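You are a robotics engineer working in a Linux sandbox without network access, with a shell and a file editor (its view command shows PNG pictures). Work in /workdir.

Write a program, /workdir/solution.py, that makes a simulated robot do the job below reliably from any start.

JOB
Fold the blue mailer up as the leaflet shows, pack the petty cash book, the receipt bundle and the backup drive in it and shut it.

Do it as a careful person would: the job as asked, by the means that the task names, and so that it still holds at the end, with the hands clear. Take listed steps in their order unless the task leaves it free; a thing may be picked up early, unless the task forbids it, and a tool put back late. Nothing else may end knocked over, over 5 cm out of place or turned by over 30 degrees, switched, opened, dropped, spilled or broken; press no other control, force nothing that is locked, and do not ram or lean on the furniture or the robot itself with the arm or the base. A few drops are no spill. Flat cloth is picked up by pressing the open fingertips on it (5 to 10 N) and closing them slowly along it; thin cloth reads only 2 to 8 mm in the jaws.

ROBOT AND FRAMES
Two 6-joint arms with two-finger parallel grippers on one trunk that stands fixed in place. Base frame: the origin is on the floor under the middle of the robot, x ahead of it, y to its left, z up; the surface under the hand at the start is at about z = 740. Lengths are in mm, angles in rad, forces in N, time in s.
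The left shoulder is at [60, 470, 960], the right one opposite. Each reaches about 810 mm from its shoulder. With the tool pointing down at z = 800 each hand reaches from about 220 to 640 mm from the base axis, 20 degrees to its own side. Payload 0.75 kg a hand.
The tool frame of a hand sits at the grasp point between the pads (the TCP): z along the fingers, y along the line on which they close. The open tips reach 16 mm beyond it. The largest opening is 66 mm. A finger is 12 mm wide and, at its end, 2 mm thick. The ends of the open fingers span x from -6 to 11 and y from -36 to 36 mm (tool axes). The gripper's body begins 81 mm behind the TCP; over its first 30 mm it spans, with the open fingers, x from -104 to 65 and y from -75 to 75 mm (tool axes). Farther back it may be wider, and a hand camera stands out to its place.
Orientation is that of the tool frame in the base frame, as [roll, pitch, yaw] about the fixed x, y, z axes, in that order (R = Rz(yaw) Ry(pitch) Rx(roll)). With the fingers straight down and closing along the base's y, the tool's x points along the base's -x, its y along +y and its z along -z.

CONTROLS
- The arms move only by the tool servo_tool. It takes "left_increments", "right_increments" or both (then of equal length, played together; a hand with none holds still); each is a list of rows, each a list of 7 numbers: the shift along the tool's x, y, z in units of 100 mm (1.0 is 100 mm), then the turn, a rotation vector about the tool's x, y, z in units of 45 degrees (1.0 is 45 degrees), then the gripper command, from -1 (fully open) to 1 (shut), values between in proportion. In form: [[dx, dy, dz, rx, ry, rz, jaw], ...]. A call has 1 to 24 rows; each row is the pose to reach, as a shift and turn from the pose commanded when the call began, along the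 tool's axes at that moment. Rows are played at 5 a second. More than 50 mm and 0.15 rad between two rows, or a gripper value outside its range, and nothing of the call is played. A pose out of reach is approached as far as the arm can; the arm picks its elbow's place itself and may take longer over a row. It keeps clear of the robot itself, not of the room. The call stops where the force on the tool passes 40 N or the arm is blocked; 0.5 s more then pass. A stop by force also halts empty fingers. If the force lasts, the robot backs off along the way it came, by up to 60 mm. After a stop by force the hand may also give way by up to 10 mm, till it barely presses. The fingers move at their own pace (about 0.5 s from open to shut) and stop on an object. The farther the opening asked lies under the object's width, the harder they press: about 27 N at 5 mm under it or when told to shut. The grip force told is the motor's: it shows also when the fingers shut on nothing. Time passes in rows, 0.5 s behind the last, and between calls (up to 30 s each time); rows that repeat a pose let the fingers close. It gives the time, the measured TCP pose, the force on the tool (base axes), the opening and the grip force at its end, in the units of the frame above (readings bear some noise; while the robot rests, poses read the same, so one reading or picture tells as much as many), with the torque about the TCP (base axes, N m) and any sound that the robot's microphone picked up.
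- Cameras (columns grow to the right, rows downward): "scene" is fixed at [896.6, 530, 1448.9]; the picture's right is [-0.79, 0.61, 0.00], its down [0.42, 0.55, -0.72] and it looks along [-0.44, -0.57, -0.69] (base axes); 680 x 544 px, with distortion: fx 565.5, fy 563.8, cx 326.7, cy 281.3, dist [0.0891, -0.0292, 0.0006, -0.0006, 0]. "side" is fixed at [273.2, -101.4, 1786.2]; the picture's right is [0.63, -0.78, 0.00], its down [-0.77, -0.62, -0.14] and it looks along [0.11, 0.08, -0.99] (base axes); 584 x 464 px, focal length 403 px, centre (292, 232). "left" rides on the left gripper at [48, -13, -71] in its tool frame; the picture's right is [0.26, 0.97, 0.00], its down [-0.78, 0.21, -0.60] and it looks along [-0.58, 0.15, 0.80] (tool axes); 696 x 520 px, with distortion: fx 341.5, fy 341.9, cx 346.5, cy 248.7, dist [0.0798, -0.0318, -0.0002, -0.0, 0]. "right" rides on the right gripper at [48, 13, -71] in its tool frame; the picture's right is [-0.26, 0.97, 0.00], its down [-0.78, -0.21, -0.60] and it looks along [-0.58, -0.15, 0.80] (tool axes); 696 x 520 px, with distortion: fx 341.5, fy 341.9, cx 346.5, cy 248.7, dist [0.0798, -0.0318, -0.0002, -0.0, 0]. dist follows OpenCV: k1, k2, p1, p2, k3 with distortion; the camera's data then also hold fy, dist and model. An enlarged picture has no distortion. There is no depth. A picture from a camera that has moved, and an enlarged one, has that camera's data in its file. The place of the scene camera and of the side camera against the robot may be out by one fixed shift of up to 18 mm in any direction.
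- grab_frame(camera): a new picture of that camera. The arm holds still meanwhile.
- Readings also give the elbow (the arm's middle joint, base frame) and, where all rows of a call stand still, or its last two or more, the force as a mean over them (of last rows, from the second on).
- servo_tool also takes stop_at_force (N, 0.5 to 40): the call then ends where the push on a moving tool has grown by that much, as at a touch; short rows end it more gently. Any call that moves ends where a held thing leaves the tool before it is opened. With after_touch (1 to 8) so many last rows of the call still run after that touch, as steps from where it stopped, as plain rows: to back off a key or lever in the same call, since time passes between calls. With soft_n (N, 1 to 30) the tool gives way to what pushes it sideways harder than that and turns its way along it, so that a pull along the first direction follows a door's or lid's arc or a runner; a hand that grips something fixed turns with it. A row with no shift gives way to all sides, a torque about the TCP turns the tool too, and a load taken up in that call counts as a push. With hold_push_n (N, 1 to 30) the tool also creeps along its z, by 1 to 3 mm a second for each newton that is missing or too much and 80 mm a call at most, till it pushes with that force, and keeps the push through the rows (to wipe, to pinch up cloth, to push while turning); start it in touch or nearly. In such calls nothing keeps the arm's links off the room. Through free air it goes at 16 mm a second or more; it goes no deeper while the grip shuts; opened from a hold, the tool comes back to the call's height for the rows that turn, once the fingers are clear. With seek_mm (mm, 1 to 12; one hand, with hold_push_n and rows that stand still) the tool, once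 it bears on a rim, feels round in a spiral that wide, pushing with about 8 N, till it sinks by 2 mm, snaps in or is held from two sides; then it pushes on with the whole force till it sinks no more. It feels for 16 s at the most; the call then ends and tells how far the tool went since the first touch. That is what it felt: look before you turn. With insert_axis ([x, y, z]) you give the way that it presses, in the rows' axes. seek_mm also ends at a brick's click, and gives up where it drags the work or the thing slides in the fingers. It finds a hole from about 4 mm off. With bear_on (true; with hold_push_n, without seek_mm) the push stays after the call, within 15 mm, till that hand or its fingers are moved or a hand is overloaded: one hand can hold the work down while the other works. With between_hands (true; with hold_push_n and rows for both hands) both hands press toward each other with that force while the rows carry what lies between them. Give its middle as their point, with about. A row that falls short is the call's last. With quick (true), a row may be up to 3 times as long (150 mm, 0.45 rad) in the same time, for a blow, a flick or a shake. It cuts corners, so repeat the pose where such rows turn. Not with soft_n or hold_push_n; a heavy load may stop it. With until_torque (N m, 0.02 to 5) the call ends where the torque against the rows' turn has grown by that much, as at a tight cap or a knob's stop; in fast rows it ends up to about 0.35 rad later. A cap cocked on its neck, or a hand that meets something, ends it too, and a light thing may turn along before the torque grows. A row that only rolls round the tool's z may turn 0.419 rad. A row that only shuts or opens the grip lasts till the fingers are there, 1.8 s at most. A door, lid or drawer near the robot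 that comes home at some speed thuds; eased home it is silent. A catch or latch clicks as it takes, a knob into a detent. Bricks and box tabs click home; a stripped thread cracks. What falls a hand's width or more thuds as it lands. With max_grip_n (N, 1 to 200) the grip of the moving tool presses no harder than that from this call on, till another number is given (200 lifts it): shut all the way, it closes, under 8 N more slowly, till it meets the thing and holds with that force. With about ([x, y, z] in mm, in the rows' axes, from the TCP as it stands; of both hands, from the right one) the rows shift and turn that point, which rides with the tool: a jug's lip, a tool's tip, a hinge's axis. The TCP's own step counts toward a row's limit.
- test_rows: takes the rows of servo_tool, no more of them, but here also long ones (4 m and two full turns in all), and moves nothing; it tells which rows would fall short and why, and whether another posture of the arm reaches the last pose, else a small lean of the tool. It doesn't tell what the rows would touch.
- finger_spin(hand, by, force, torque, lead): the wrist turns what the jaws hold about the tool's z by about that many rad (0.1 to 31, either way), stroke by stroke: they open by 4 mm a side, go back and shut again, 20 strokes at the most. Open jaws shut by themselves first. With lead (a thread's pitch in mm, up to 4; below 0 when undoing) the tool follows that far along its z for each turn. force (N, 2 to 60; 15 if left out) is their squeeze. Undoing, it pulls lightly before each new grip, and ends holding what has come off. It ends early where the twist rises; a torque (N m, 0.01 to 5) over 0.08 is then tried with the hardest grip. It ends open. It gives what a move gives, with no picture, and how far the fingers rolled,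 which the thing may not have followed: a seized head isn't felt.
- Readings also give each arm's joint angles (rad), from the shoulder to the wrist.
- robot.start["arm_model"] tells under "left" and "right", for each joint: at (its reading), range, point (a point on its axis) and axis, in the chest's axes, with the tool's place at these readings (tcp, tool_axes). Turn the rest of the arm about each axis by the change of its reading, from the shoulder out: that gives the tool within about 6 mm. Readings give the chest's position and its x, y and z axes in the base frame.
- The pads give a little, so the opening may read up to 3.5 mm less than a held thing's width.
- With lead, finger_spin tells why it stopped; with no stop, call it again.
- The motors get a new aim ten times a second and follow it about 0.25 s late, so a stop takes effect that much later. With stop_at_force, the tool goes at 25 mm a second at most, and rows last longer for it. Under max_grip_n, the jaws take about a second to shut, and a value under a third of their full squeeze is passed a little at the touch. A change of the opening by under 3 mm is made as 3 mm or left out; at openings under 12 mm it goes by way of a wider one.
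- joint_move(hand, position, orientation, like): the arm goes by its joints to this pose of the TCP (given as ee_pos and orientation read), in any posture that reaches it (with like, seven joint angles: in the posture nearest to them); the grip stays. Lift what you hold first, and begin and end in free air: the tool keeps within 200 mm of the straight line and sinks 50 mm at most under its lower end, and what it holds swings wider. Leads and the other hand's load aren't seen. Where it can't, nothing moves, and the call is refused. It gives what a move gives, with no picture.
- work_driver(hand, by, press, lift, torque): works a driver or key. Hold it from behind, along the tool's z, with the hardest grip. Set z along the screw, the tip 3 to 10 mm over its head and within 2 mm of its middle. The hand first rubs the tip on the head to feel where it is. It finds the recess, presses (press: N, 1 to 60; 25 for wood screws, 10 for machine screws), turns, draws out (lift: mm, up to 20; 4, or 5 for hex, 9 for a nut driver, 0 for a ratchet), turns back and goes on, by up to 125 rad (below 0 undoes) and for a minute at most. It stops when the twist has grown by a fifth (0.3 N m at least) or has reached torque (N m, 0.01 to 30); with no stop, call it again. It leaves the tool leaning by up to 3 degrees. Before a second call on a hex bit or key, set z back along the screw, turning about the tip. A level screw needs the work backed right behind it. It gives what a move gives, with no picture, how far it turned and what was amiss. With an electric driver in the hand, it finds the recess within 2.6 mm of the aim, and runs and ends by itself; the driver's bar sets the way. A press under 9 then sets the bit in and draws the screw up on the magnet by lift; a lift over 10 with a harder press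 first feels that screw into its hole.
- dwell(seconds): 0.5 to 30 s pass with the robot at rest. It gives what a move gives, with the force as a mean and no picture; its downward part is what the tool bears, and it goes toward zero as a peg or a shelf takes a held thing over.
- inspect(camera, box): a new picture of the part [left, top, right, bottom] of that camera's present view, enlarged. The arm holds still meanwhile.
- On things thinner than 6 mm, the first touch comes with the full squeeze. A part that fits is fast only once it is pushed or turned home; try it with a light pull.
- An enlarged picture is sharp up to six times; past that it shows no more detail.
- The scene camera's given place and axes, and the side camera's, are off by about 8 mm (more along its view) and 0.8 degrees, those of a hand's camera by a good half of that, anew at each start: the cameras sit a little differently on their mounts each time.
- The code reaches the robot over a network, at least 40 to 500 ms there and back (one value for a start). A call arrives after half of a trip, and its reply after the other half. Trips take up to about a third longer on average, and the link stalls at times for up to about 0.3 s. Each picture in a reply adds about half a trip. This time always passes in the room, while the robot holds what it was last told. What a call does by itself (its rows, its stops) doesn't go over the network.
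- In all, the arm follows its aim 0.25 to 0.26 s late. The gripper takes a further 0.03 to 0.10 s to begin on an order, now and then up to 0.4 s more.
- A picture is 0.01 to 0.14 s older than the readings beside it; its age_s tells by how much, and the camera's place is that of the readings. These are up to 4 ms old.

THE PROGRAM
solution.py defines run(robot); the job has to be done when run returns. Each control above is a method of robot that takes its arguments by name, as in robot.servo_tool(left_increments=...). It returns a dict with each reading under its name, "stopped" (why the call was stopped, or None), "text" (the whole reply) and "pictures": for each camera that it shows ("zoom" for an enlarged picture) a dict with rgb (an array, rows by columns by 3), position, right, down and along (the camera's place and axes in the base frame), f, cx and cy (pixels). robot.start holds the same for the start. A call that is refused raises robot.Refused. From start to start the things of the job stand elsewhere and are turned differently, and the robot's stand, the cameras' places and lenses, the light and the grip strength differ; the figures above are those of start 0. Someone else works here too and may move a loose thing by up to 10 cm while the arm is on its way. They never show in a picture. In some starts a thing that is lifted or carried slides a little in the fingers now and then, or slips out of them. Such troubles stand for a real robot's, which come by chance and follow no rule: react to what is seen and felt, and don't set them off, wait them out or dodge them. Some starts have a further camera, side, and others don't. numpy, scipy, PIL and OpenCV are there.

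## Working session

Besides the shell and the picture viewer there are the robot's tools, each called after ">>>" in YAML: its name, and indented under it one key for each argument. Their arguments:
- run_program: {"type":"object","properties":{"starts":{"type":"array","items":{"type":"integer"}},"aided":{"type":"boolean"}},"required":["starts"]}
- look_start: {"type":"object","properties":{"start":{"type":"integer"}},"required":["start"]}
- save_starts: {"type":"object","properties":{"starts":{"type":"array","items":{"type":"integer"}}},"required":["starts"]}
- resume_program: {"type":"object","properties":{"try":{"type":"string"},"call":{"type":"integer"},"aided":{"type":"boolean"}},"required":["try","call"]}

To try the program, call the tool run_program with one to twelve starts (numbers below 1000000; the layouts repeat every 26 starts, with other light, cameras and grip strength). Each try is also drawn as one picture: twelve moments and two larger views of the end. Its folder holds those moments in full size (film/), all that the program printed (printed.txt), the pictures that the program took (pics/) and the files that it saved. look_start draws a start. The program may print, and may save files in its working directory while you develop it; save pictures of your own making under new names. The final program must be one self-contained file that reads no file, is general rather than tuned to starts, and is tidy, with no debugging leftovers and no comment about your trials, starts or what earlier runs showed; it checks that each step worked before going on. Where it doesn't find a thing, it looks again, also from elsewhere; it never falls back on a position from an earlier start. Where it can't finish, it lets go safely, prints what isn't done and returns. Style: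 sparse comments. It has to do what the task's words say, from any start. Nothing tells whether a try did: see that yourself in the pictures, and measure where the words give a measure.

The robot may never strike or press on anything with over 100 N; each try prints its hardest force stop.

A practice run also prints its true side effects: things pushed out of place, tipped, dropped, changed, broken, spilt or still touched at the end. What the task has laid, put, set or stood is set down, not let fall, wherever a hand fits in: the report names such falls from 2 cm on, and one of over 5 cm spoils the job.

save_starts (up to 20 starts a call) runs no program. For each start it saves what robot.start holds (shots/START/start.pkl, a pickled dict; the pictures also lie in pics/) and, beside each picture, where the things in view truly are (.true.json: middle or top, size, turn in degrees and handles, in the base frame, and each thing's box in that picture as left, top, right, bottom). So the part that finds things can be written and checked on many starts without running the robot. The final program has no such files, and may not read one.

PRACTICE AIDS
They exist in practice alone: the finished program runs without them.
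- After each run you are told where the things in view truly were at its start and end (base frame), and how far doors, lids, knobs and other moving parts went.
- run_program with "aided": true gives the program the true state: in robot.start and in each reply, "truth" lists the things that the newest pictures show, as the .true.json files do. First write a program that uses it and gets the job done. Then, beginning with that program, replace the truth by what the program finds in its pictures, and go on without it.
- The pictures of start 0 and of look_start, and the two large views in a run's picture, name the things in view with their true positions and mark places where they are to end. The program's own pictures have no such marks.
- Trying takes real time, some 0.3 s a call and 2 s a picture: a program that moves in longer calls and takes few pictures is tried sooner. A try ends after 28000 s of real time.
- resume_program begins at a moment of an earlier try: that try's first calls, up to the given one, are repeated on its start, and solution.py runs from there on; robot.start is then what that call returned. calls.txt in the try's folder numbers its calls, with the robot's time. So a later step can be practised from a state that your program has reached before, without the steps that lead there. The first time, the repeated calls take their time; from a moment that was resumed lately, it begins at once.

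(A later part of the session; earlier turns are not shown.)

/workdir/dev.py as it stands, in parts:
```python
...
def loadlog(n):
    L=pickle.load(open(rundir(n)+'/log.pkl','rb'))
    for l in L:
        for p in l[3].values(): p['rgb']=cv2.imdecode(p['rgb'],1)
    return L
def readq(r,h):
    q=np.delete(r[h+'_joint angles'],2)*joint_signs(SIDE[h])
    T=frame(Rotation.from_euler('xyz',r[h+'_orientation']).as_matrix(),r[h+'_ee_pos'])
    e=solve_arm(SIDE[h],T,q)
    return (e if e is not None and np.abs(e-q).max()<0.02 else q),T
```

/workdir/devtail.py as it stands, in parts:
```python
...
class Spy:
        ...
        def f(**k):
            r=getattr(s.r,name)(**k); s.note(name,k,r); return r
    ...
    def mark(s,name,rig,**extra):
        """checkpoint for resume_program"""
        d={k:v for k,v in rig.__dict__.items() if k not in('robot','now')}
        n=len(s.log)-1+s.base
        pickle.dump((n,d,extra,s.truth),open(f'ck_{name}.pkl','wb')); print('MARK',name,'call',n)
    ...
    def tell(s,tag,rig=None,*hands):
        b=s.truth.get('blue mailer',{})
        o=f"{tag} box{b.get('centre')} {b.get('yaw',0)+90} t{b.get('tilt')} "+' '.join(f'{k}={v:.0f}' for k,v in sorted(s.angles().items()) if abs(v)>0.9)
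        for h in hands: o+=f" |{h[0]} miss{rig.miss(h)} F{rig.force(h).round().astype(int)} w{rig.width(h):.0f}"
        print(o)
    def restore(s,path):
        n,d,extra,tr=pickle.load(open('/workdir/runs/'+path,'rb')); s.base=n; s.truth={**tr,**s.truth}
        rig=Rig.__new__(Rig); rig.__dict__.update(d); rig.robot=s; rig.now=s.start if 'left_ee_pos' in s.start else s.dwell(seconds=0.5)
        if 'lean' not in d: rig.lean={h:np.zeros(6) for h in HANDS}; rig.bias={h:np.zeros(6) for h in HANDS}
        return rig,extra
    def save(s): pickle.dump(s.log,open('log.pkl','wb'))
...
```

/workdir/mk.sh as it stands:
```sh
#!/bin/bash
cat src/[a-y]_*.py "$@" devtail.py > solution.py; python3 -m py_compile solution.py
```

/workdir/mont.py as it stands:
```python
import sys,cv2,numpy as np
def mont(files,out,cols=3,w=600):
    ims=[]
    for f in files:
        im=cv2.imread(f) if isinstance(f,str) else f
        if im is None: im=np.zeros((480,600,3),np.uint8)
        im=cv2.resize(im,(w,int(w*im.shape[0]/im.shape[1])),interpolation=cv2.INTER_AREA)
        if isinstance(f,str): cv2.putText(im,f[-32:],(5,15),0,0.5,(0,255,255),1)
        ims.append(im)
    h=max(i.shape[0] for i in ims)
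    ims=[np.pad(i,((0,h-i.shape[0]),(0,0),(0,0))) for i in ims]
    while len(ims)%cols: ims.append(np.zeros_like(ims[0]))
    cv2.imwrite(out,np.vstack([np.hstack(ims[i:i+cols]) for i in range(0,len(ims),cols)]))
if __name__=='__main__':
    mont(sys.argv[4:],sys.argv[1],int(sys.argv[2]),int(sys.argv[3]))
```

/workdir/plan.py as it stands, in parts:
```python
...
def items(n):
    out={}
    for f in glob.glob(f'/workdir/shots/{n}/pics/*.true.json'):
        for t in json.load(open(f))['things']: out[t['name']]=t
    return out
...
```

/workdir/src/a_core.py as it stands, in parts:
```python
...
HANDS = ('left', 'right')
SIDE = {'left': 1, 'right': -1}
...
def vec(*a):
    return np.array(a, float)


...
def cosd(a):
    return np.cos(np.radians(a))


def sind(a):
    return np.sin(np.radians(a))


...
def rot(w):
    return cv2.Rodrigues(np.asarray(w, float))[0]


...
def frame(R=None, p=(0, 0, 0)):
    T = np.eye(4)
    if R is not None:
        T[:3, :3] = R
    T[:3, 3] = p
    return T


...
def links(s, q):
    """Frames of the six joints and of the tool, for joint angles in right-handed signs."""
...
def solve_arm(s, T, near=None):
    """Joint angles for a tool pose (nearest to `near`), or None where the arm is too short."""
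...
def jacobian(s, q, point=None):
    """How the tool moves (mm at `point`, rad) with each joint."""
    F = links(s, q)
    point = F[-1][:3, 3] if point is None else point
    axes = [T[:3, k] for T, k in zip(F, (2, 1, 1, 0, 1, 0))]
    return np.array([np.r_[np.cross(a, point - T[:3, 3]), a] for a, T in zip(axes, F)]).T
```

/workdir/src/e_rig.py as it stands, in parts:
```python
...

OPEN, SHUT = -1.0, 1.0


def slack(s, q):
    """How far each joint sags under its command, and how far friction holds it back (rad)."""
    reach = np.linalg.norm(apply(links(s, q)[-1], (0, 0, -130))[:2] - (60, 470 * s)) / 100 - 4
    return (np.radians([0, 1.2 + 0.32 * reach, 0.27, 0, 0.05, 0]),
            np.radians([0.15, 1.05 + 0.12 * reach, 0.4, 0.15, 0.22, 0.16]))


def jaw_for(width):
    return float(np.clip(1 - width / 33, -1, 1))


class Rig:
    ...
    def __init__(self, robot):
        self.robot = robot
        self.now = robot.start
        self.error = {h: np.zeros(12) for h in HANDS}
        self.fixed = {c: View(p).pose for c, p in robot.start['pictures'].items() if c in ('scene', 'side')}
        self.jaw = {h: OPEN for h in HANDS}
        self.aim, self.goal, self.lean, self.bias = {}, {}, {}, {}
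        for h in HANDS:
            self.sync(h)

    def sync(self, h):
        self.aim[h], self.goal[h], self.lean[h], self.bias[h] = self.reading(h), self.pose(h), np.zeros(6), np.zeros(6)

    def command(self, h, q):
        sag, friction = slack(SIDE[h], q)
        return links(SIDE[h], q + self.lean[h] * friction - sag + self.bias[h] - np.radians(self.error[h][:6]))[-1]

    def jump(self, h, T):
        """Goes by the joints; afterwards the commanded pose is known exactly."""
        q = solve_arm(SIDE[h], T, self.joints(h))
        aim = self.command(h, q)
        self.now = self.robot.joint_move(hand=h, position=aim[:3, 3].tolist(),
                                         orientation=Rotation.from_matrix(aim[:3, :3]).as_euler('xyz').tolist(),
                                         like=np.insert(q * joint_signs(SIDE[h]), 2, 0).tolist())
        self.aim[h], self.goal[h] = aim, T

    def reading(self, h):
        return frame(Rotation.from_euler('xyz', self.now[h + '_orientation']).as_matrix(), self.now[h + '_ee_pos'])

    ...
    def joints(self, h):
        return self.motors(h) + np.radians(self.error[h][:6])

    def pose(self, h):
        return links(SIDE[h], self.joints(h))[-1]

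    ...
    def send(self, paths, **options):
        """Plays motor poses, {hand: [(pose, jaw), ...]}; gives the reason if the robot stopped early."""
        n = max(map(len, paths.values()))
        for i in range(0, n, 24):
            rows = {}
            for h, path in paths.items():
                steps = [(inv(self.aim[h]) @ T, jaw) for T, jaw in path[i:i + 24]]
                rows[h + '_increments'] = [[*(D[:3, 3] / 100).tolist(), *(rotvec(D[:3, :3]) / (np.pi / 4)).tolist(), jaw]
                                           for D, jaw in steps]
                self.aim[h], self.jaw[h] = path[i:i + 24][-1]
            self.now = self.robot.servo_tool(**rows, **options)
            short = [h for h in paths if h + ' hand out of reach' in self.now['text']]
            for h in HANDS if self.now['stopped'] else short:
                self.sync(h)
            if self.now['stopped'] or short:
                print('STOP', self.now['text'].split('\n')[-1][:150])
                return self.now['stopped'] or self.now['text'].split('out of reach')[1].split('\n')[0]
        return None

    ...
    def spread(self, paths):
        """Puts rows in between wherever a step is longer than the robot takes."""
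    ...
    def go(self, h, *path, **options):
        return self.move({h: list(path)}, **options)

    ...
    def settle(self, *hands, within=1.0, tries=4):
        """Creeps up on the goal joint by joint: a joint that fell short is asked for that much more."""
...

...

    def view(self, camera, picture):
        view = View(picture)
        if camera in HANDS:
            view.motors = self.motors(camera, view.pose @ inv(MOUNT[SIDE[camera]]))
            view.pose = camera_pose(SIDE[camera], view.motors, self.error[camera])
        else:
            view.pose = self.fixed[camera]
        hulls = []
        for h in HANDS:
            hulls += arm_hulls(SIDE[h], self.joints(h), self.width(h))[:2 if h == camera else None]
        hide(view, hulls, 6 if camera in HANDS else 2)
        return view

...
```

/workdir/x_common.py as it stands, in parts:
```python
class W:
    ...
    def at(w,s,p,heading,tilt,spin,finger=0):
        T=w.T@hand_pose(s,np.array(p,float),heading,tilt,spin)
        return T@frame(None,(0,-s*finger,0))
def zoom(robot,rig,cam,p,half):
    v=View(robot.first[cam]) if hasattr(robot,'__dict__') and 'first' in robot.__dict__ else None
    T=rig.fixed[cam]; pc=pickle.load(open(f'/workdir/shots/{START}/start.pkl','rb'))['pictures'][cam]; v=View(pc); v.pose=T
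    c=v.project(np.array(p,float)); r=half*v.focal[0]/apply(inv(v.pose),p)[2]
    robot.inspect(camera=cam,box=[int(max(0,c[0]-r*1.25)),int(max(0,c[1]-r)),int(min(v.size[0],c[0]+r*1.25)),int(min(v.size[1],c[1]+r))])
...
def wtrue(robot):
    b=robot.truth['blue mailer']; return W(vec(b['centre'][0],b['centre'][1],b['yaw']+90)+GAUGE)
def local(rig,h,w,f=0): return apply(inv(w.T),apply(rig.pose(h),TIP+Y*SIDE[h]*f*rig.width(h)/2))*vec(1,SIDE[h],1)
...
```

>>> resume_program:
  try: "007_start15"
  call: 47
  aided: true

```text
start 15: the program ran to its end; ended at 120 s after 22 calls; force stops 0; side effects: records is still touched; picture: runs/022_start15/film.png
truly, at the start (base frame, mm): blue mailer middle [335.0, 11.0, 741.0], turned -92.0 degrees; petty cash book middle [694.0, -173.0, 748.0], turned 175.0 degrees; blue mailer inside top [339.0, 10.0, 743.0], turned -92.0 degrees; receipt bundle middle [517.0, -294.0, 748.0], turned -155.0 degrees; backup drive middle [722.0, 280.0, 748.0], turned -37.0 degrees; blue mailer left outer wall middle [341.0, 153.0, 741.0], turned to 0.0 degrees (shut 90.0, open 0.0); blue mailer left wall top middle [342.0, 191.0, 741.0], turned to 0.0 degrees (shut 90.0, open 0.0); blue mailer right inner wall middle [327.0, -207.0, 741.0], turned to 0.0 degrees (shut 90.0, open 0.0); blue mailer right wall top middle [329.0, -170.0, 741.0], turned to 0.0 degrees (shut 90.0, open 0.0); blue mailer left front ear middle [241.0, 149.0, 741.0], turned to -0.0 degrees (shut 90.0, open 0.0); blue mailer left inner wall middle [344.0, 229.0, 741.0], turned to 0.0 degrees (shut 90.0, open 0.0); blue mailer right outer wall middle [330.0, -132.0, 741.0], turned to 0.0 degrees (shut 90.0, open 0.0); blue mailer right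 back ear middle [430.0, -128.0, 741.0], turned to 0.0 degrees (shut 90.0, open 0.0); blue mailer left back ear middle [440.0, 142.0, 741.0], turned to 0.0 degrees (shut 90.0, open 0.0); blue mailer front wall middle [235.0, 14.0, 741.0], turned to 0.0 degrees (shut 90.0, open 0.0); blue mailer back wall middle [437.0, 7.0, 741.0], turned to -0.0 degrees (shut 90.0, open 0.0)
truly, at the end (base frame, mm): blue mailer middle [340.0, 18.0, 741.0], turned -92.0 degrees; petty cash book middle [694.0, -173.0, 748.0], turned 175.0 degrees; blue mailer inside top [344.0, 17.0, 743.0], turned -92.0 degrees; receipt bundle middle [517.0, -294.0, 748.0], turned -155.0 degrees; backup drive middle [722.0, 280.0, 748.0], turned -37.0 degrees; blue mailer left lid wing middle [547.0, 132.0, 742.0], turned to -0.0 degrees (shut 90.0, open 0.0); blue mailer back wall middle [441.0, 13.0, 742.0], turned to 0.0 degrees (shut 90.0, open 0.0); blue mailer front wall middle [240.0, 22.0, 742.0], turned to 0.0 degrees (shut 90.0, open 0.0); blue mailer right outer wall middle [334.0, -125.0, 742.0], turned to 0.0 degrees (shut 90.0, open 0.0); blue mailer left back ear middle [446.0, 148.0, 742.0], turned to 0.0 degrees (shut 90.0, open 0.0); blue mailer right back ear middle [434.0, -121.0, 742.0], turned to 0.0 degrees (shut 90.0, open 0.0); blue mailer right front ear middle [235.0, -113.0, 742.0], turned to 0.0 degrees (shut 90.0, open 0.0); blue mailer right wall top middle [333.0, -163.0, 742.0], turned to -0.0 degrees (shut 90.0, open 0.0); blue mailer left outer wall middle [346.0, 161.0, 741.0], turned to 0.0 degrees (shut 90.0, open 0.0); blue mailer lid middle [541.0, 9.0, 742.0], turned to -0.0 degrees (shut 90.0, open 0.0); blue mailer right inner wall middle [331.0, -200.0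, 742.0], turned to -0.0 degrees (shut 90.0, open 0.0)
truly, parts that move: blue mailer left outer wall turns from 90 (shut) to 0 (open) degrees: 0 at the start, 0 to 0 on the way, 0 at the end; blue mailer left wall top turns from 90 (shut) to 0 (open) degrees: 0 at the start, 0 to 0 on the way, 0 at the end; blue mailer right inner wall turns from 90 (shut) to 0 (open) degrees: 0 at the start, 0 to 0 on the way, -0 at the end; blue mailer right wall top turns from 90 (shut) to 0 (open) degrees: 0 at the start, 0 to 0 on the way, -0 at the end; blue mailer left front ear turns from 90 (shut) to 0 (open) degrees: -0 at the start, -0 to -0 on the way, 0 at the end; blue mailer left inner wall turns from 90 (shut) to 0 (open) degrees: 0 at the start, 0 to 0 on the way, 0 at the end; blue mailer right outer wall turns from 90 (shut) to 0 (open) degrees: 0 at the start, 0 to 0 on the way, 0 at the end; blue mailer right back ear turns from 90 (shut) to 0 (open) degrees: 0 at the start, 0 to 0 on the way, 0 at the end
hold box[339.0, 16.0, 741.0] -2.0 t0  |r miss[ 4.5  5.4 11.2] F[ -6 -10  18] w0
MARK held call 54
down [213.4 163.    1.3] box[340.0, 17.0, 741.0] -2.0 t0  |l miss[ 1.6 -0.6  3.2] F[ 0  1 10] w66
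shut [213.5 130.9  10.7] box[340.0, 17.0, 741.0] -2.0 t0  |l miss[1.6 0.1 6.4] F[ 2 -2 -2] w0
[213.2 130.3  13.6] box[340.0, 17.0, 741.0] -2.0 t0  |l miss[1.3 1.  0.3] F[ 1 -1 -3] w0
[210.3 128.   20. ] box[340.0, 17.0, 741.0] -2.0 t0  |l miss[-1.6  0.8 -5.4] F[ 1  0 -3] w0
[210.  122.7  37.4] box[340.0, 17.0, 741.0] -2.0 t0  |l miss[-1.   0.5 -3. ] F[ 1  0 -3] w0
[208.8 116.5  52.5] box[340.0, 18.0, 741.0] -2.0 t0  |l miss[-0.2  1.3 -2.9] F[ 9 -5 -3] w0
[204.  109.7  63. ] box[340.0, 18.0, 741.0] -2.0 t0  |l miss[-1.9  2.5 -7.4] F[-1  1 -3] w0
free box[340.0, 18.0, 741.0] -2.0 t0  |l miss[ 0.3 -1.2 -2.1] F[12 -8 -2] w66 |r miss[ 6.   7.3 11.2] F[-4 -6 17] w0
MARK wing call 69
```

```bash
cd /workdir; python3 - <<'E'
import re
s=open('src/e_rig.py').read()
s=s.replace('''    def view(self, camera, picture):''','''    def relax(self, h, lift=0.3):
        """Takes the load off a hand that presses down, too little for the joints' friction to let it rise."""
        q = self.joints(h)
        rise = np.linalg.lstsq(jacobian(SIDE[h], q), vec(0, 0, 1, 0, 0, 0), rcond=1e-6)[0]
        self.goal[h], self.bias[h], self.lean[h] = self.pose(h), np.zeros(6), lift * np.clip(rise / 0.001, -1, 1)
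        self.send(self.spread({h: [(self.command(h, q), self.jaw[h])]}))

    def view(self, camera, picture):''')
open('src/e_rig.py','w').write(s)
s=open('src/g_cal.py').read()
s=s.replace("    print(place, rig.error, misfit, np.degrees(rig.friction['left']).round(2).tolist(), np.degrees(rig.friction['right']).round(2).tolist())\n","")
open('src/g_cal.py','w').write(s)
E
cat > e11.py <<'E'
START=15
def experiment(robot):
    rig,x=robot.restore('022_start15/ck_held.pkl')
    L,R='left','right'
    zoom(robot,rig,'side',(470,60,740),130); w=wtrue(robot)
    P=lambda u,v,z: w.at(1,(u,v,z),-90,7,0,33)
    rig.go(L,(P(212,163.5,50),OPEN),P(212,163.5,10)); rig.settle(L,tries=3)
    rig.go(L,P(212,163.5,-2),step=2); z0=local(rig,L,w,1)[2]; robot.tell(f'down {local(rig,L,w,1)}',rig,L)
    rig.relax(L); robot.tell(f'relax {local(rig,L,w,1)}',rig,L)
    rig.send({L:[(rig.aim[L],SHUT)]},max_grip_n=3); robot.tell(f'shut {local(rig,L,w,1)}',rig,L)
    for u,v,z in ((212,162,8),(212,160,20),(211,155,35),(209,148,50),(206,140,65)):
        rig.go(L,P(u,v,z0+z),step=3); robot.tell(f'{local(rig,L,w,1)}',rig,L)
    zoom(robot,rig,'scene',(470,60,770),150)
    rig.go(L,(rig.goal[L],OPEN),max_grip_n=200); rig.go(L,P(206,180,80)); robot.tell('free',rig,L,R)
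    robot.mark('wing',rig)
E
./mk.sh x_common.py e11.py
```

```text
(no output)
```

>>> resume_program:
  try: "022_start15"
  call: 54
  aided: true

```text
start 15: the program ran to its end; ended at 121 s after 16 calls; force stops 0; side effects: records is still touched; picture: runs/023_start15/film.png
truly, at the start (base frame, mm): blue mailer middle [335.0, 11.0, 741.0], turned -92.0 degrees; petty cash book middle [694.0, -173.0, 748.0], turned 175.0 degrees; blue mailer inside top [339.0, 10.0, 743.0], turned -92.0 degrees; receipt bundle middle [517.0, -294.0, 748.0], turned -155.0 degrees; backup drive middle [722.0, 280.0, 748.0], turned -37.0 degrees; blue mailer left outer wall middle [341.0, 153.0, 741.0], turned to 0.0 degrees (shut 90.0, open 0.0); blue mailer left wall top middle [342.0, 191.0, 741.0], turned to 0.0 degrees (shut 90.0, open 0.0); blue mailer right inner wall middle [327.0, -207.0, 741.0], turned to 0.0 degrees (shut 90.0, open 0.0); blue mailer right wall top middle [329.0, -170.0, 741.0], turned to 0.0 degrees (shut 90.0, open 0.0); blue mailer left front ear middle [241.0, 149.0, 741.0], turned to -0.0 degrees (shut 90.0, open 0.0); blue mailer left inner wall middle [344.0, 229.0, 741.0], turned to 0.0 degrees (shut 90.0, open 0.0); blue mailer right outer wall middle [330.0, -132.0, 741.0], turned to 0.0 degrees (shut 90.0, open 0.0); blue mailer right back ear middle [430.0, -128.0, 741.0], turned to 0.0 degrees (shut 90.0, open 0.0); blue mailer left back ear middle [440.0, 142.0, 741.0], turned to 0.0 degrees (shut 90.0, open 0.0); blue mailer front wall middle [235.0, 14.0, 741.0], turned to 0.0 degrees (shut 90.0, open 0.0); blue mailer back wall middle [437.0, 7.0, 741.0], turned to -0.0 degrees (shut 90.0, open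 0.0)
truly, at the end (base frame, mm): blue mailer middle [342.0, 16.0, 741.0], turned -96.0 degrees; petty cash book middle [694.0, -173.0, 748.0], turned 175.0 degrees; blue mailer inside top [346.0, 16.0, 743.0], turned -96.0 degrees; receipt bundle middle [517.0, -294.0, 748.0], turned -155.0 degrees; backup drive middle [722.0, 280.0, 748.0], turned -37.0 degrees; blue mailer left lid wing middle [555.0, 119.0, 742.0], turned to 1.1 degrees (shut 90.0, open 0.0); blue mailer back wall middle [443.0, 6.0, 741.0], turned to -0.0 degrees (shut 90.0, open 0.0); blue mailer front wall middle [242.0, 26.0, 742.0], turned to 0.0 degrees (shut 90.0, open 0.0); blue mailer right outer wall middle [329.0, -126.0, 742.0], turned to 0.0 degrees (shut 90.0, open 0.0); blue mailer left back ear middle [455.0, 141.0, 742.0], turned to 0.0 degrees (shut 90.0, open 0.0); blue mailer right back ear middle [429.0, -128.0, 742.0], turned to 0.0 degrees (shut 90.0, open 0.0); blue mailer right front ear middle [230.0, -109.0, 742.0], turned to 0.0 degrees (shut 90.0, open 0.0); blue mailer right wall top middle [325.0, -164.0, 742.0], turned to -0.0 degrees (shut 90.0, open 0.0); blue mailer left outer wall middle [356.0, 158.0, 741.0], turned to 0.0 degrees (shut 90.0, open 0.0); blue mailer lid middle [542.0, -3.0, 742.0], turned to 0.0 degrees (shut 90.0, open 0.0); blue mailer right inner wall middle [321.0, -201.0, 742.0], turned to -0.0 degrees (shut 90.0, open 0.0)
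truly, parts that move: blue mailer left outer wall turns from 90 (shut) to 0 (open) degrees: 0 at the start, 0 to 0 on the way, 0 at the end; blue mailer left wall top turns from 90 (shut) to 0 (open) degrees: 0 at the start, 0 to 0 on the way, 0 at the end; blue mailer right inner wall turns from 90 (shut) to 0 (open) degrees: 0 at the start, 0 to 0 on the way, -0 at the end; blue mailer right wall top turns from 90 (shut) to 0 (open) degrees: 0 at the start, 0 to 0 on the way, -0 at the end; blue mailer left front ear turns from 90 (shut) to 0 (open) degrees: -0 at the start, -0 to -0 on the way, 0 at the end; blue mailer left inner wall turns from 90 (shut) to 0 (open) degrees: 0 at the start, 0 to 0 on the way, 0 at the end; blue mailer right outer wall turns from 90 (shut) to 0 (open) degrees: 0 at the start, 0 to 0 on the way, 0 at the end; blue mailer right back ear turns from 90 (shut) to 0 (open) degrees: 0 at the start, 0 to 0 on the way, 0 at the end
down [212.6 162.1   1.2] box[340.0, 17.0, 741.0] -2.0 t0  |l miss[ 0.5 -1.4  3.2] F[-8  6  8] w66
relax [212.8 161.9   1.3] box[340.0, 17.0, 741.0] -2.0 t0  |l miss[ 0.3 -0.2  0.1] F[13 -8  0] w66
shut [217.9 142.2   7.2] box[342.0, 16.0, 741.0] -6.0 t0 wingL=2 |l miss[5.7 9.3 2.3] F[ 5  3 -1] w7
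[209.7 132.4  11.1] box[342.0, 16.0, 741.0] -6.0 t0 wingL=1 |l miss[-2.2  3.3 -2.1] F[14 -8 -3] w0
[211.4 127.6  22.4] box[342.0, 16.0, 741.0] -6.0 t0 wingL=1 |l miss[-0.6  0.4 -2.8] F[ 2 -1 -4] w0
[210.5 122.6  38.2] box[342.0, 16.0, 741.0] -6.0 t0 wingL=1 |l miss[-0.5  0.3 -2. ] F[ 0  0 -4] w0
[209.6 115.7  55.8] box[342.0, 16.0, 741.0] -6.0 t0 wingL=1 |l miss[0.6 0.5 0.6] F[ 0  1 -3] w0
[206.2 109.4  67.6] box[342.0, 16.0, 741.0] -6.0 t0 wingL=1 |l miss[ 0.3  2.1 -2.6] F[-2  1 -3] w0
free box[342.0, 16.0, 741.0] -6.0 t0 wingL=1 |l miss[ 0.6 -0.8 -1.2] F[13 -7  0] w66 |r miss[ 7.2  6.8 11.3] F[-3 -6 16] w0
MARK wing call 70
```

```bash
cd /workdir; cat runs/018_start15/printed.txt | cut -c1-170 | head -12; python3 - <<'E'
from dev import *
for n in (18,23):
  for l in loadlog(n):
    if l[1].get('max_grip_n') : print(n,l[0],l[1].get('max_grip_n'),l[2]['time'],l[2]['left_gripper_width'],l[2]['left_finger_force'],l[2]['text'].split('\n')[-1][:200])
E
cat runs/023_start15/calls.txt | tail -18 | cut -c1-120
```

```text
hold box[338.0, 15.0, 741.0] -2.0 t0  |r miss[5.5 3.9 8.7] F[-5 -8 20] w0
MARK held call 54
down [ 96.7 170.9   1. ] box[339.0, 16.0, 741.0] -2.0 t0  |l miss[ 0.6 -2.7  2.9] F[-7  7 10] w66
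shut [100.9 166.2   3.3] box[340.0, 16.0, 741.0] -3.0 t0 earBL=2 |l miss[4.8 2.  2. ] F[ 2  4 -3] w47
lifted [101.  140.1  51.7] box[341.0, 15.0, 741.0] -4.0 t0 earBL=53 |l miss[5.2 4.3 1.6] F[-4  6  3] w37
free box[341.0, 16.0, 741.0] -4.0 t0 earBL=23 |l miss[5.3 3.8 2. ] F[ 2 -2  0] w66
MARK ear call 64
[105.5 141.3   6.8] box[341.0, 16.0, 741.0] -4.0 t0 earBL=23 |l miss[0.5 1.5 1.8] F[-5  3  3] w66
[107.9 118.4   5.6] box[341.0, 16.0, 741.0] -4.0 t0 earBL=32 |l miss[1.  0.6 1.6] F[-4  3  3] w66
[111.4 109.7   4. ] box[342.0, 16.0, 741.0] -4.0 t0 earBL=39 |l miss[ 1.9  4.5 -1.1] F[-4  6  2] w66
[118.3 102.3   4.3] box[345.0, 14.0, 742.0] -6.0 t0 earBL=42 |l miss[ 8.   9.5 -2. ] F[-2  8  2] w66
[111.9 102.9   6.2] box[344.0, 15.0, 742.0] -5.0 t0 back=5 earBL=43 |l miss[ 4.  10.3 -9.5] F[ 11   1 -10] w66
18 servo_tool 3 108.6 46.8 2.6 chest axes: [[1.0, 0.0, 0.0002], [0.0, 1.0, 0.0], [-0.0002, 0.0, 1.0]]
18 servo_tool 200 115.1 65.6 0.0 chest axes: [[1.0, 0.0, 0.0002], [0.0, 1.0, 0.0001], [-0.0002, -0.0001, 1.0]]
23 servo_tool 3 109.2 6.8 2.3 chest axes: [[1.0, 0.0, 0.0002], [0.0, 1.0, 0.0], [-0.0002, 0.0, 1.0]]
23 servo_tool 200 120.1 66.0 0.0 chest axes: [[1.0, 0.0, 0.0003], [0.0, 1.0, 0.0001], [-0.0003, -0.0001, 1.0]]
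53 93.6 s servo_tool
54 95.7 s servo_tool
55 95.8 s inspect
56 97.9 s servo_tool
57 98.8 s servo_tool
58 99.7 s servo_tool
59 100.5 s servo_tool
60 102.6 s servo_tool
61 103.5 s servo_tool
62 109.2 s servo_tool
63 111.0 s servo_tool
64 112.7 s servo_tool
65 114.6 s servo_tool
66 116.5 s servo_tool
67 118.4 s servo_tool
68 118.6 s inspect
69 120.1 s servo_tool
70 121.2 s servo_tool
```

```bash
cd /workdir; sed -i 's/max_grip_n=3)/max_grip_n=1.3)/' e11.py; ./mk.sh x_common.py e11.py
```

```text
(no output)
```

>>> resume_program:
  try: "022_start15"
  call: 54
  aided: true

```text
start 15: the program ran to its end; ended at 122 s after 16 calls; force stops 0; side effects: records is still touched; picture: runs/024_start15/film.png
truly, at the start (base frame, mm): blue mailer middle [335.0, 11.0, 741.0], turned -92.0 degrees; petty cash book middle [694.0, -173.0, 748.0], turned 175.0 degrees; blue mailer inside top [339.0, 10.0, 743.0], turned -92.0 degrees; receipt bundle middle [517.0, -294.0, 748.0], turned -155.0 degrees; backup drive middle [722.0, 280.0, 748.0], turned -37.0 degrees; blue mailer left outer wall middle [341.0, 153.0, 741.0], turned to 0.0 degrees (shut 90.0, open 0.0); blue mailer left wall top middle [342.0, 191.0, 741.0], turned to 0.0 degrees (shut 90.0, open 0.0); blue mailer right inner wall middle [327.0, -207.0, 741.0], turned to 0.0 degrees (shut 90.0, open 0.0); blue mailer right wall top middle [329.0, -170.0, 741.0], turned to 0.0 degrees (shut 90.0, open 0.0); blue mailer left front ear middle [241.0, 149.0, 741.0], turned to -0.0 degrees (shut 90.0, open 0.0); blue mailer left inner wall middle [344.0, 229.0, 741.0], turned to 0.0 degrees (shut 90.0, open 0.0); blue mailer right outer wall middle [330.0, -132.0, 741.0], turned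 to 0.0 degrees (shut 90.0, open 0.0); blue mailer right back ear middle [430.0, -128.0, 741.0], turned to 0.0 degrees (shut 90.0, open 0.0); blue mailer left back ear middle [440.0, 142.0, 741.0], turned to 0.0 degrees (shut 90.0, open 0.0); blue mailer front wall middle [235.0, 14.0, 741.0], turned to 0.0 degrees (shut 90.0, open 0.0); blue mailer back wall middle [437.0, 7.0, 741.0], turned to -0.0 degrees (shut 90.0, open 0.0)
truly, at the end (base frame, mm): blue mailer middle [341.0, 17.0, 741.0], turned -94.0 degrees; petty cash book middle [694.0, -173.0, 748.0], turned 175.0 degrees; receipt bundle middle [517.0, -294.0, 748.0], turned -155.0 degrees; backup drive middle [722.0, 280.0, 748.0], turned -37.0 degrees; blue mailer left lid wing middle [550.0, 127.0, 742.0], turned to -0.0 degrees (shut 90.0, open 0.0); blue mailer back wall middle [442.0, 11.0, 742.0], turned to 0.0 degrees (shut 90.0, open 0.0); blue mailer front wall middle [241.0, 24.0, 742.0], turned to 0.0 degrees (shut 90.0, open 0.0); blue mailer right outer wall middle [332.0, -125.0, 742.0], turned to 0.0 degrees (shut 90.0, open 0.0); blue mailer left back ear middle [449.0, 146.0, 742.0], turned to 0.0 degrees (shut 90.0, open 0.0); blue mailer right back ear middle [432.0, -124.0, 742.0], turned to 0.0 degrees (shut 90.0, open 0.0); blue mailer right front ear middle [233.0, -111.0, 742.0], turned to 0.0 degrees (shut 90.0, open 0.0); blue mailer right wall top middle [330.0, -163.0, 742.0], turned to -0.0 degrees (shut 90.0, open 0.0); blue mailer left outer wall middle [350.0, 160.0, 742.0], turned to 0.0 degrees (shut 90.0, open 0.0); blue mailer lid middle [541.0, 5.0, 742.0], turned to -0.0 degrees (shut 90.0, open 0.0); blue mailer right inner wall middle [328.0, -200.0, 742.0],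 turned to -0.0 degrees (shut 90.0, open 0.0); blue mailer left front ear middle [250.0, 158.0, 742.0], turned to 0.0 degrees (shut 90.0, open 0.0)
truly, parts that move: blue mailer left outer wall turns from 90 (shut) to 0 (open) degrees: 0 at the start, 0 to 0 on the way, 0 at the end; blue mailer left wall top turns from 90 (shut) to 0 (open) degrees: 0 at the start, 0 to 0 on the way, 0 at the end; blue mailer right inner wall turns from 90 (shut) to 0 (open) degrees: 0 at the start, 0 to 0 on the way, -0 at the end; blue mailer right wall top turns from 90 (shut) to 0 (open) degrees: 0 at the start, 0 to 0 on the way, -0 at the end; blue mailer left front ear turns from 90 (shut) to 0 (open) degrees: -0 at the start, -0 to -0 on the way, 0 at the end; blue mailer left inner wall turns from 90 (shut) to 0 (open) degrees: 0 at the start, 0 to 0 on the way, 0 at the end; blue mailer right outer wall turns from 90 (shut) to 0 (open) degrees: 0 at the start, 0 to 0 on the way, 0 at the end; blue mailer right back ear turns from 90 (shut) to 0 (open) degrees: 0 at the start, 0 to 0 on the way, 0 at the end
down [212.4 162.1   1.3] box[340.0, 17.0, 741.0] -2.0 t0  |l miss[ 0.4 -1.4  3. ] F[-10   7   8] w66
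relax [212.3 162.1   1.4] box[340.0, 17.0, 741.0] -2.0 t0  |l miss[ 0.  -0.1  0.1] F[ 8 -5 -1] w66
shut [213.  140.3   6. ] box[341.0, 17.0, 741.0] -4.0 t0  |l miss[0.7 0.8 2.1] F[-5  3  0] w20
[211.5 129.2  11.5] box[341.0, 17.0, 741.0] -4.0 t0  |l miss[-0.5 -0.1 -1.7] F[12 -9 -3] w0
[211.9 127.   23.7] box[341.0, 17.0, 741.0] -4.0 t0  |l miss[-0.1 -0.2 -1.5] F[ 6 -3 -3] w0
[210.5 122.2  38.7] box[341.0, 17.0, 741.0] -4.0 t0  |l miss[-0.5  0.  -1.6] F[ 1  0 -4] w0
[209.5 116.   55.8] box[341.0, 17.0, 741.0] -4.0 t0  |l miss[0.5 0.8 0.6] F[ 0  1 -3] w0
[206.1 108.3  69.2] box[341.0, 17.0, 741.0] -4.0 t0  |l miss[ 0.1  1.1 -1. ] F[-2  1 -3] w0
free box[341.0, 17.0, 741.0] -4.0 t0  |l miss[ 0.9 -0.6 -1. ] F[12 -8 -1] w66 |r miss[ 6.1  7.1 11.2] F[-4 -6 16] w0
MARK wing call 70
```

```bash
cd /workdir; cat fr5.py | head -20; cat > ks.py <<'E'
from dev import *
# regress joint stiffness: needs commanded pose -> replay rows from a joint_move
def replay(runs):
    out=[]
    for chain in runs:
        aim={}
        for n,upto in chain:
            L=loadlog(n)[1:upto]
            for name,k,r,P,_ in L:
                if name=='joint_move': aim[k['hand']]=frame(Rotation.from_euler('xyz',k['orientation']).as_matrix(),k['position'])
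                if name=='servo_tool':
                    for h in HANDS:
                        if h+'_increments' in k and h in aim:
                            a=np.array(k[h+'_increments'][-1]); aim[h]=aim[h]@frame(rot(a[3:6]*np.pi/4),a[:3]*100)
                    if r['stopped']: aim={}
                if name in('servo_tool','joint_move'):
                    for h in aim:
                        q,T=readq(r,h); qc=solve_arm(SIDE[h],aim[h],q)
                        if qc is None: continue
                        tau=jacobian(SIDE[h],q).T@np.r_[np.array(r[h+'_force'])/1000,r[h+'_moment']]
                        out.append((SIDE[h],q,q-qc,tau))
    return out
D=replay([[(18,None)],[(18,12+6),(21,None)],[(22,None)],[(22,8),(23,None)],[(17,None)],[(19,None)][:0]])
dq=np.array([d[2]-slack(d[0],d[1])[0] for d in D]); tau=np.array([d[3] for d in D])
for j in range(6):
    A=np.c_[dq[:,j],np.ones(len(dq))]; f=least_squares(lambda x:A@x-tau[:,j],[10,0],loss='cauchy',f_scale=0.1)
    print(j,f.x,np.median(np.abs(f.fun)),tau[:,j].std(),np.degrees(dq[:,j]).std())
E
python3 ks.py
```

```text
exec(open('fr3.py').read().split('for j in range(6)')[0])
for j in range(6):
    y=np.array([r[4][j]*(SIDE[r[1]] if j in(0,3,5) else 1) for r in rows]); sg=np.array([r[5][j]*(SIDE[r[1]] if j in(0,3,5) else 1) for r in rows])
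    rr=np.array([np.linalg.norm((apply(links(SIDE[r[1]],r[7])[-1],(0,0,-130))-vec(60,470*SIDE[r[1]],0))[:2]) for r in rows])
    x=(rr-400)/100
    A=np.c_[np.ones(len(y)),x,-sg,-sg*x]; c=np.linalg.lstsq(A,y,rcond=None)[0]; print(j,c,(y-A@c).std().round(2))
print(rr.min(),rr.max())
0 [16.09  0.02] 0.2479567608615508 0.9209666647056112 0.3089609836327973
1 [34.23  0.65] 1.751392356716594 3.712921385826461 1.439111619901529
2 [149.47  -0.86] 0.6027810525925756 1.6594795472728392 0.5994950336009882
3 [-2.28  0.09] 0.15811384056860212 0.23964559481361816 0.2327925256654555
4 [49.96  0.55] 0.4844116099095962 1.1742833811994093 0.4943108020589017
5 [ 3.57 -0.  ] 0.016998657072707646 0.04691887715979702 0.33526544092994265
```

```bash
cd /workdir; sed -i 's/^D=replay.*/D=replay([[(18,None)],[(22,None)],[(17,None)],[(22,8),(23,None)],[(22,8),(24,None)]])/' ks.py; cat >> ks.py <<'E'
im=np.full((600,1500,3),255,np.uint8)
for j in range(6):
    x=np.degrees(dq[:,j]); y=tau[:,j]; sx=np.abs(x).max(); sy=np.abs(y).max()
    for a,b,d in zip(x,y,D): cv2.circle(im,(int(250+500*(j%3)+a/sx*230),int(150+300*(j//3)-b/sy*140)),2,(255,0,0) if d[0]==1 else (0,0,255),-1)
    cv2.putText(im,f'j{j} +-{sx:.2f}deg +-{sy:.2f}Nm',(20+500*(j%3),20+300*(j//3)),0,0.5,(0,0,0))
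cv2.imwrite('tmp/a.png',im)
E
python3 ks.py
```

```text
0 [22.35  0.02] 0.2389754065094276 0.7676211677311621 0.2528583322528071
1 [25.13  0.93] 1.9861309634960314 3.7041901639670867 1.4104879796111423
2 [149.26  -0.86] 0.6786819805661921 1.7782158720361612 0.6953546850712381
3 [-11.36   0.11] 0.1024542726124115 0.20748116660307248 0.19722715972521918
4 [-13.67   0.95] 0.4506495085236675 1.227887651451697 0.5415030241465004
5 [ 3.75 -0.  ] 0.016082069835109153 0.044182173255730484 0.3332058426187213
```

View /workdir/tmp/a.png

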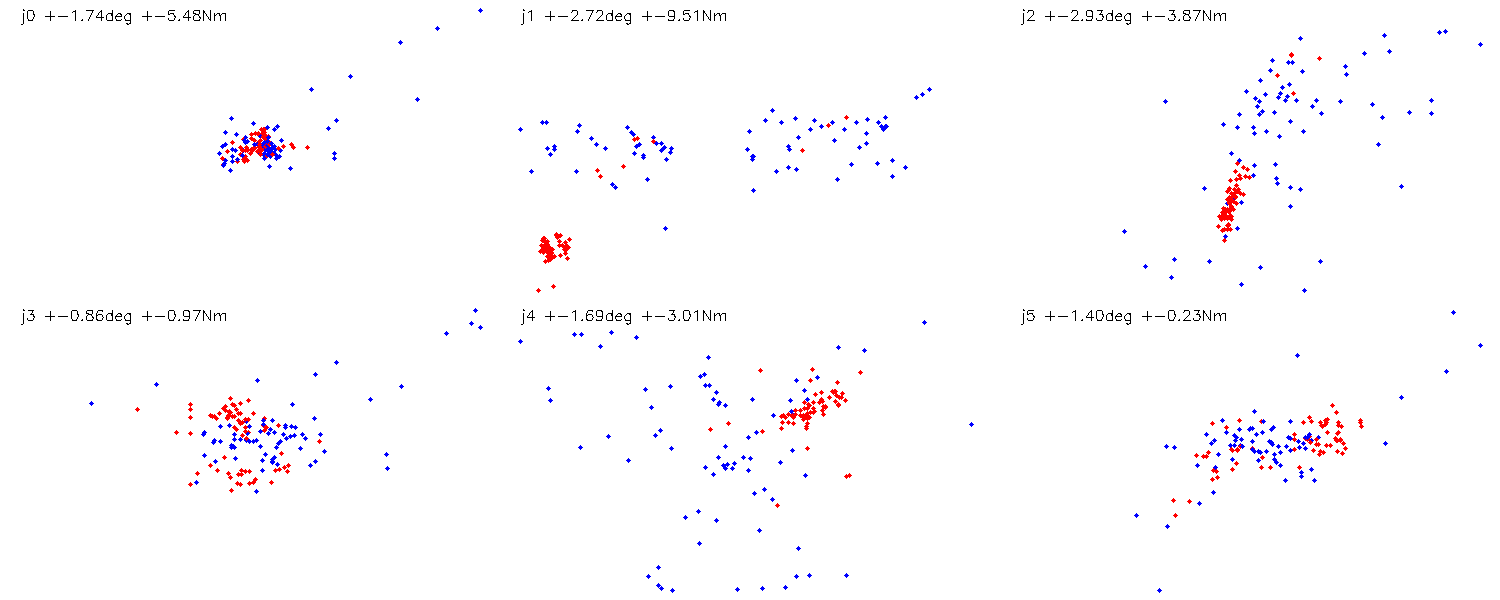

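```bash
cd /workdir; python3 - <<'E'
s=open('src/e_rig.py').read()
s=s.replace("OPEN, SHUT = -1.0, 1.0\n","OPEN, SHUT = -1.0, 1.0\nSTIFFNESS = vec(170, 330, 230, 65, 100, 10) * 1000\n")
s=s.replace("self.aim, self.goal, self.lean, self.bias = {}, {}, {}, {}","self.aim, self.goal, self.lean, self.bias, self.load = {}, {}, {}, {}, {}")
s=s.replace('''        self.aim[h], self.goal[h], self.lean[h], self.bias[h] = self.reading(h), self.pose(h), np.zeros(6), np.zeros(6)
''','''        self.aim[h], self.goal[h] = self.reading(h), self.pose(h)
        self.lean[h], self.bias[h], self.load[h] = np.zeros(6), np.zeros(6), np.zeros(3)
''')
s=s.replace('''        return links(SIDE[h], q + self.lean[h] * friction - sag + self.bias[h] - np.radians(self.error[h][:6]))[-1]
''','''        q = q + self.lean[h] * friction - sag + self.bias[h] + self.load[h] @ jacobian(SIDE[h], q)[:3] / STIFFNESS
        return links(SIDE[h], q - np.radians(self.error[h][:6]))[-1]
''')
s=s.replace('''    def relax(self, h, lift=0.3):''','''    def press(self, loads, rows=3):
        """Changes, over some rows, the force that each hand is to bear on its work where it stands."""
        paths = {}
        for h, load in loads.items():
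            q, paths[h] = solve_arm(SIDE[h], self.goal[h], self.joints(h)), []
            for self.load[h] in np.linspace(self.load[h], load, rows + 1)[1:]:
                paths[h].append((self.command(h, q), self.jaw[h]))
        return self.send(self.spread(paths))

    def relax(self, h, lift=0.3):''')
s=s.replace('''        self.goal[h], self.bias[h], self.lean[h] = self.pose(h), np.zeros(6), lift * np.clip(rise / 0.001, -1, 1)
''','''        self.goal[h], self.bias[h], self.load[h] = self.pose(h), np.zeros(6), np.zeros(3)
        self.lean[h] = lift * np.clip(rise / 0.001, -1, 1)
''')
open('src/e_rig.py','w').write(s)
s=open('devtail.py').read()
s=s.replace("        return rig,extra","        if 'load' not in d: rig.load={h:np.zeros(3) for h in HANDS}\n        return rig,extra")
open('devtail.py','w').write(s)
E
cat >> x_common.py <<'E'
def hold(robot,rig,h,w,p,att,F=14,high=90):
    s=SIDE[h]; H=lambda z: w.at(s,(*p,z),*att)
    rig.go(h,(H(high),SHUT),H(14)); rig.go(h,H(1),step=3); rig.press({h:-F*Z})
def unhold(rig,h,up=40):
    rig.relax(h); rig.go(h,frame(None,Z*10)@rig.goal[h],frame(None,Z*up)@rig.goal[h],step=10)
def edge_lift(robot,rig,h,w,hinge,n,L,end,att,f,shrink=3,grip=3,out=6):
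    s=SIDE[h]; hinge=vec(*hinge,0); n=vec(*n,0)
    P=lambda r,z: w.at(s,hinge+n*r+Z*z,*att,33*f)
    rig.go(h,(P(L+out,50),OPEN),P(L+out,10)); rig.settle(h,tries=3)
    rig.go(h,P(L+out,-2),step=2); z0=local(rig,h,w,f)[2]; robot.tell(f'down {local(rig,h,w,f)}',rig,h)
    rig.relax(h,0.1)
    rig.send({h:[(rig.aim[h],jaw_for(66-2*out-10))]},max_grip_n=grip); robot.tell(f'shut {local(rig,h,w,f)}',rig,h)
    rs=lambda a: L-shrink*a/end
    rig.go(h,P(L+out-1,z0+4),*[P(rs(a)*cosd(a)+out-1,z0+3+rs(a)*sind(a)) for a in np.linspace(0,end,7)[1:]],step=3)
    robot.tell(f'lifted {local(rig,h,w,f)}',rig,h)
E
cat > e12.py <<'E'
START=15
def experiment(robot):
    rig,x=robot.restore('007_start15/ck_cal.pkl'); w=W(x['place'])
    L,R='left','right'
    zoom(robot,rig,'side',(470,60,740),130)
    rig.jump(L,w.at(1,(200,200,120),-90,7,0)); rig.jump(R,w.at(-1,(170,50,150),-45,22,-60))
    hold(robot,rig,R,w,(185,45),(-45,22,-60)); robot.tell('hold',rig,R); w=wtrue(robot)
    robot.mark('held',rig)
    edge_lift(robot,rig,L,w,(212,97),(0,1),60.5,55,(-90,5,0),1)
    rig.now=robot.dwell(seconds=3);  robot.tell('dwell',rig,L)
    rig.go(L,(frame(None,(0,25,10))@rig.goal[L],OPEN),max_grip_n=200); rig.go(L,w.at(1,(200,200,110),-90,7,0)); robot.tell('free',rig,L,R)
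    unhold(rig,R,60); robot.tell('unhold',rig,R)
    hold(robot,rig,R,w,(0,30),(-90,15,-90),high=60); robot.tell('hold',rig,R); w=wtrue(robot)
    robot.mark('wing',rig)
E
./mk.sh x_common.py e12.py
```

```text
(no output)
```

>>> resume_program:
  try: "007_start15"
  call: 47
  aided: true

```text
start 15: the program ran to its end; ended at 105 s after 13 calls; force stops 0; side effects: records lid is still touched; records left dust is still touched; picture: runs/025_start15/film.png
truly, at the start (base frame, mm): blue mailer middle [335.0, 11.0, 741.0], turned -92.0 degrees; petty cash book middle [694.0, -173.0, 748.0], turned 175.0 degrees; blue mailer inside top [339.0, 10.0, 743.0], turned -92.0 degrees; receipt bundle middle [517.0, -294.0, 748.0], turned -155.0 degrees; backup drive middle [722.0, 280.0, 748.0], turned -37.0 degrees; blue mailer left outer wall middle [341.0, 153.0, 741.0], turned to 0.0 degrees (shut 90.0, open 0.0); blue mailer left wall top middle [342.0, 191.0, 741.0], turned to 0.0 degrees (shut 90.0, open 0.0); blue mailer right inner wall middle [327.0, -207.0, 741.0], turned to 0.0 degrees (shut 90.0, open 0.0); blue mailer right wall top middle [329.0, -170.0, 741.0], turned to 0.0 degrees (shut 90.0, open 0.0); blue mailer left front ear middle [241.0, 149.0, 741.0], turned to -0.0 degrees (shut 90.0, open 0.0); blue mailer left inner wall middle [344.0, 229.0, 741.0], turned to 0.0 degrees (shut 90.0, open 0.0); blue mailer right outer wall middle [330.0, -132.0, 741.0], turned to 0.0 degrees (shut 90.0, open 0.0); blue mailer right back ear middle [430.0, -128.0, 741.0], turned to 0.0 degrees (shut 90.0, open 0.0); blue mailer left back ear middle [440.0, 142.0, 741.0], turned to 0.0 degrees (shut 90.0, open 0.0);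 blue mailer front wall middle [235.0, 14.0, 741.0], turned to 0.0 degrees (shut 90.0, open 0.0); blue mailer back wall middle [437.0, 7.0, 741.0], turned to -0.0 degrees (shut 90.0, open 0.0)
truly, at the end (base frame, mm): blue mailer middle [338.0, 12.0, 742.0], turned -92.0 degrees; petty cash book middle [694.0, -173.0, 748.0], turned 175.0 degrees; blue mailer inside top [342.0, 12.0, 743.0], turned -92.0 degrees; receipt bundle middle [517.0, -294.0, 748.0], turned -155.0 degrees; backup drive middle [722.0, 280.0, 748.0], turned -37.0 degrees; blue mailer left lid wing middle [544.0, 128.0, 742.0], turned to 0.3 degrees (shut 90.0, open 0.0); blue mailer lid middle [538.0, 5.0, 741.0], turned to 0.0 degrees (shut 90.0, open 0.0); blue mailer right lid wing middle [535.0, -118.0, 742.0], turned to 0.1 degrees (shut 90.0, open 0.0); blue mailer back wall middle [439.0, 9.0, 741.0], turned to -0.0 degrees (shut 90.0, open 0.0); blue mailer left back ear middle [443.0, 144.0, 742.0], turned to 0.0 degrees (shut 90.0, open 0.0); blue mailer right back ear middle [433.0, -126.0, 742.0], turned to 0.0 degrees (shut 90.0, open 0.0); blue mailer tuck flap middle [634.0, 2.0, 741.0], turned to 0.0 degrees (shut 90.0, open 0.0); blue mailer right outer wall middle [333.0, -131.0, 742.0], turned to 0.0 degrees (shut 90.0, open 0.0); blue mailer left outer wall middle [343.0, 155.0, 742.0], turned to 0.0 degrees (shut 90.0, open 0.0); blue mailer left wall top middle [344.0, 193.0, 742.0], turned to -0.0 degrees (shut 90.0, open 0.0); blue mailer right wall top middle [332.0, -168.0, 742.0], turned to -0.0 degrees (shut 90.0, open 0.0)
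truly, parts that move: blue mailer left outer wall turns from 90 (shut) to 0 (open) degrees: 0 at the start, 0 to 0 on the way, 0 at the end; blue mailer left wall top turns from 90 (shut) to 0 (open) degrees: 0 at the start, 0 to 0 on the way, -0 at the end; blue mailer right inner wall turns from 90 (shut) to 0 (open) degrees: 0 at the start, 0 to 0 on the way, 0 at the end; blue mailer right wall top turns from 90 (shut) to 0 (open) degrees: 0 at the start, 0 to 0 on the way, -0 at the end; blue mailer left front ear turns from 90 (shut) to 0 (open) degrees: -0 at the start, -0 to -0 on the way, -0 at the end; blue mailer left inner wall turns from 90 (shut) to 0 (open) degrees: 0 at the start, 0 to 0 on the way, -0 at the end; blue mailer right outer wall turns from 90 (shut) to 0 (open) degrees: 0 at the start, 0 to 0 on the way, 0 at the end; blue mailer right back ear turns from 90 (shut) to 0 (open) degrees: 0 at the start, 0 to 0 on the way, 0 at the end
hold box[338.0, 12.0, 742.0] -2.0 t0  |r miss[ 1.6 -0.   3. ] F[ 3  2 16] w0
MARK held call 53
down [213.6 163.4   1.1] box[338.0, 12.0, 742.0] -2.0 t0  |l miss[ 1.8 -0.2  2.9] F[ 0  0 10] w66
shut [214.9 155.6   2. ] box[338.0, 12.0, 742.0] -2.0 t0  |l miss[ 1.4  3.5 -0.2] F[ 3  0 -1] w43
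   edge_lift(robot,rig,L,w,(212,97),(0,1),60.5,55,(-90,5,0),1)
    ~~~~~~~~~^^^^^^^^^^^^^^^^^^^^^^^^^^^^^^^^^^^^^^^^^^^^^^^^^^
  File "solution.py", line 704, in edge_lift
    rig.go(h,P(L+out-1,z0+4),*[P(rs(a)*cosd(a)+out-1,z0+3+rs(a)*sind(a)) for a in np.linspace(0,end,7)[1:]],step=3)
    ~~~~~~^^^^^^^^^^^^^^^^^^^^^^^^^^^^^^^^^^^^^^^^^^^^^^^^^^^^^^^^^^^^^^^^^^^^^^^^^^^^^^^^^^^^^^^^^^^^^^^^^^^^^^^^^
  File "solution.py", line 554, in go
    return self.move({h: list(path)}, **options)
           ~~~~~~~~~^^^^^^^^^^^^^^^^^^^^^^^^^^^^
  File "solution.py", line 551, in move
    return self.drive(self.plan(paths, step), **options)
                      ~~~~~~~~~^^^^^^^^^^^^^
  File "solution.py", line 520, in plan
    raise Failed(f'the {h} arm cannot reach {np.round(blend(A, T, t)[:3, 3])} {q}')
<run_path>.Failed: the left arm cannot reach [554. 109. 806.] [-0.6  1.2  0.4 -0.1  1.5 -0.6]
```

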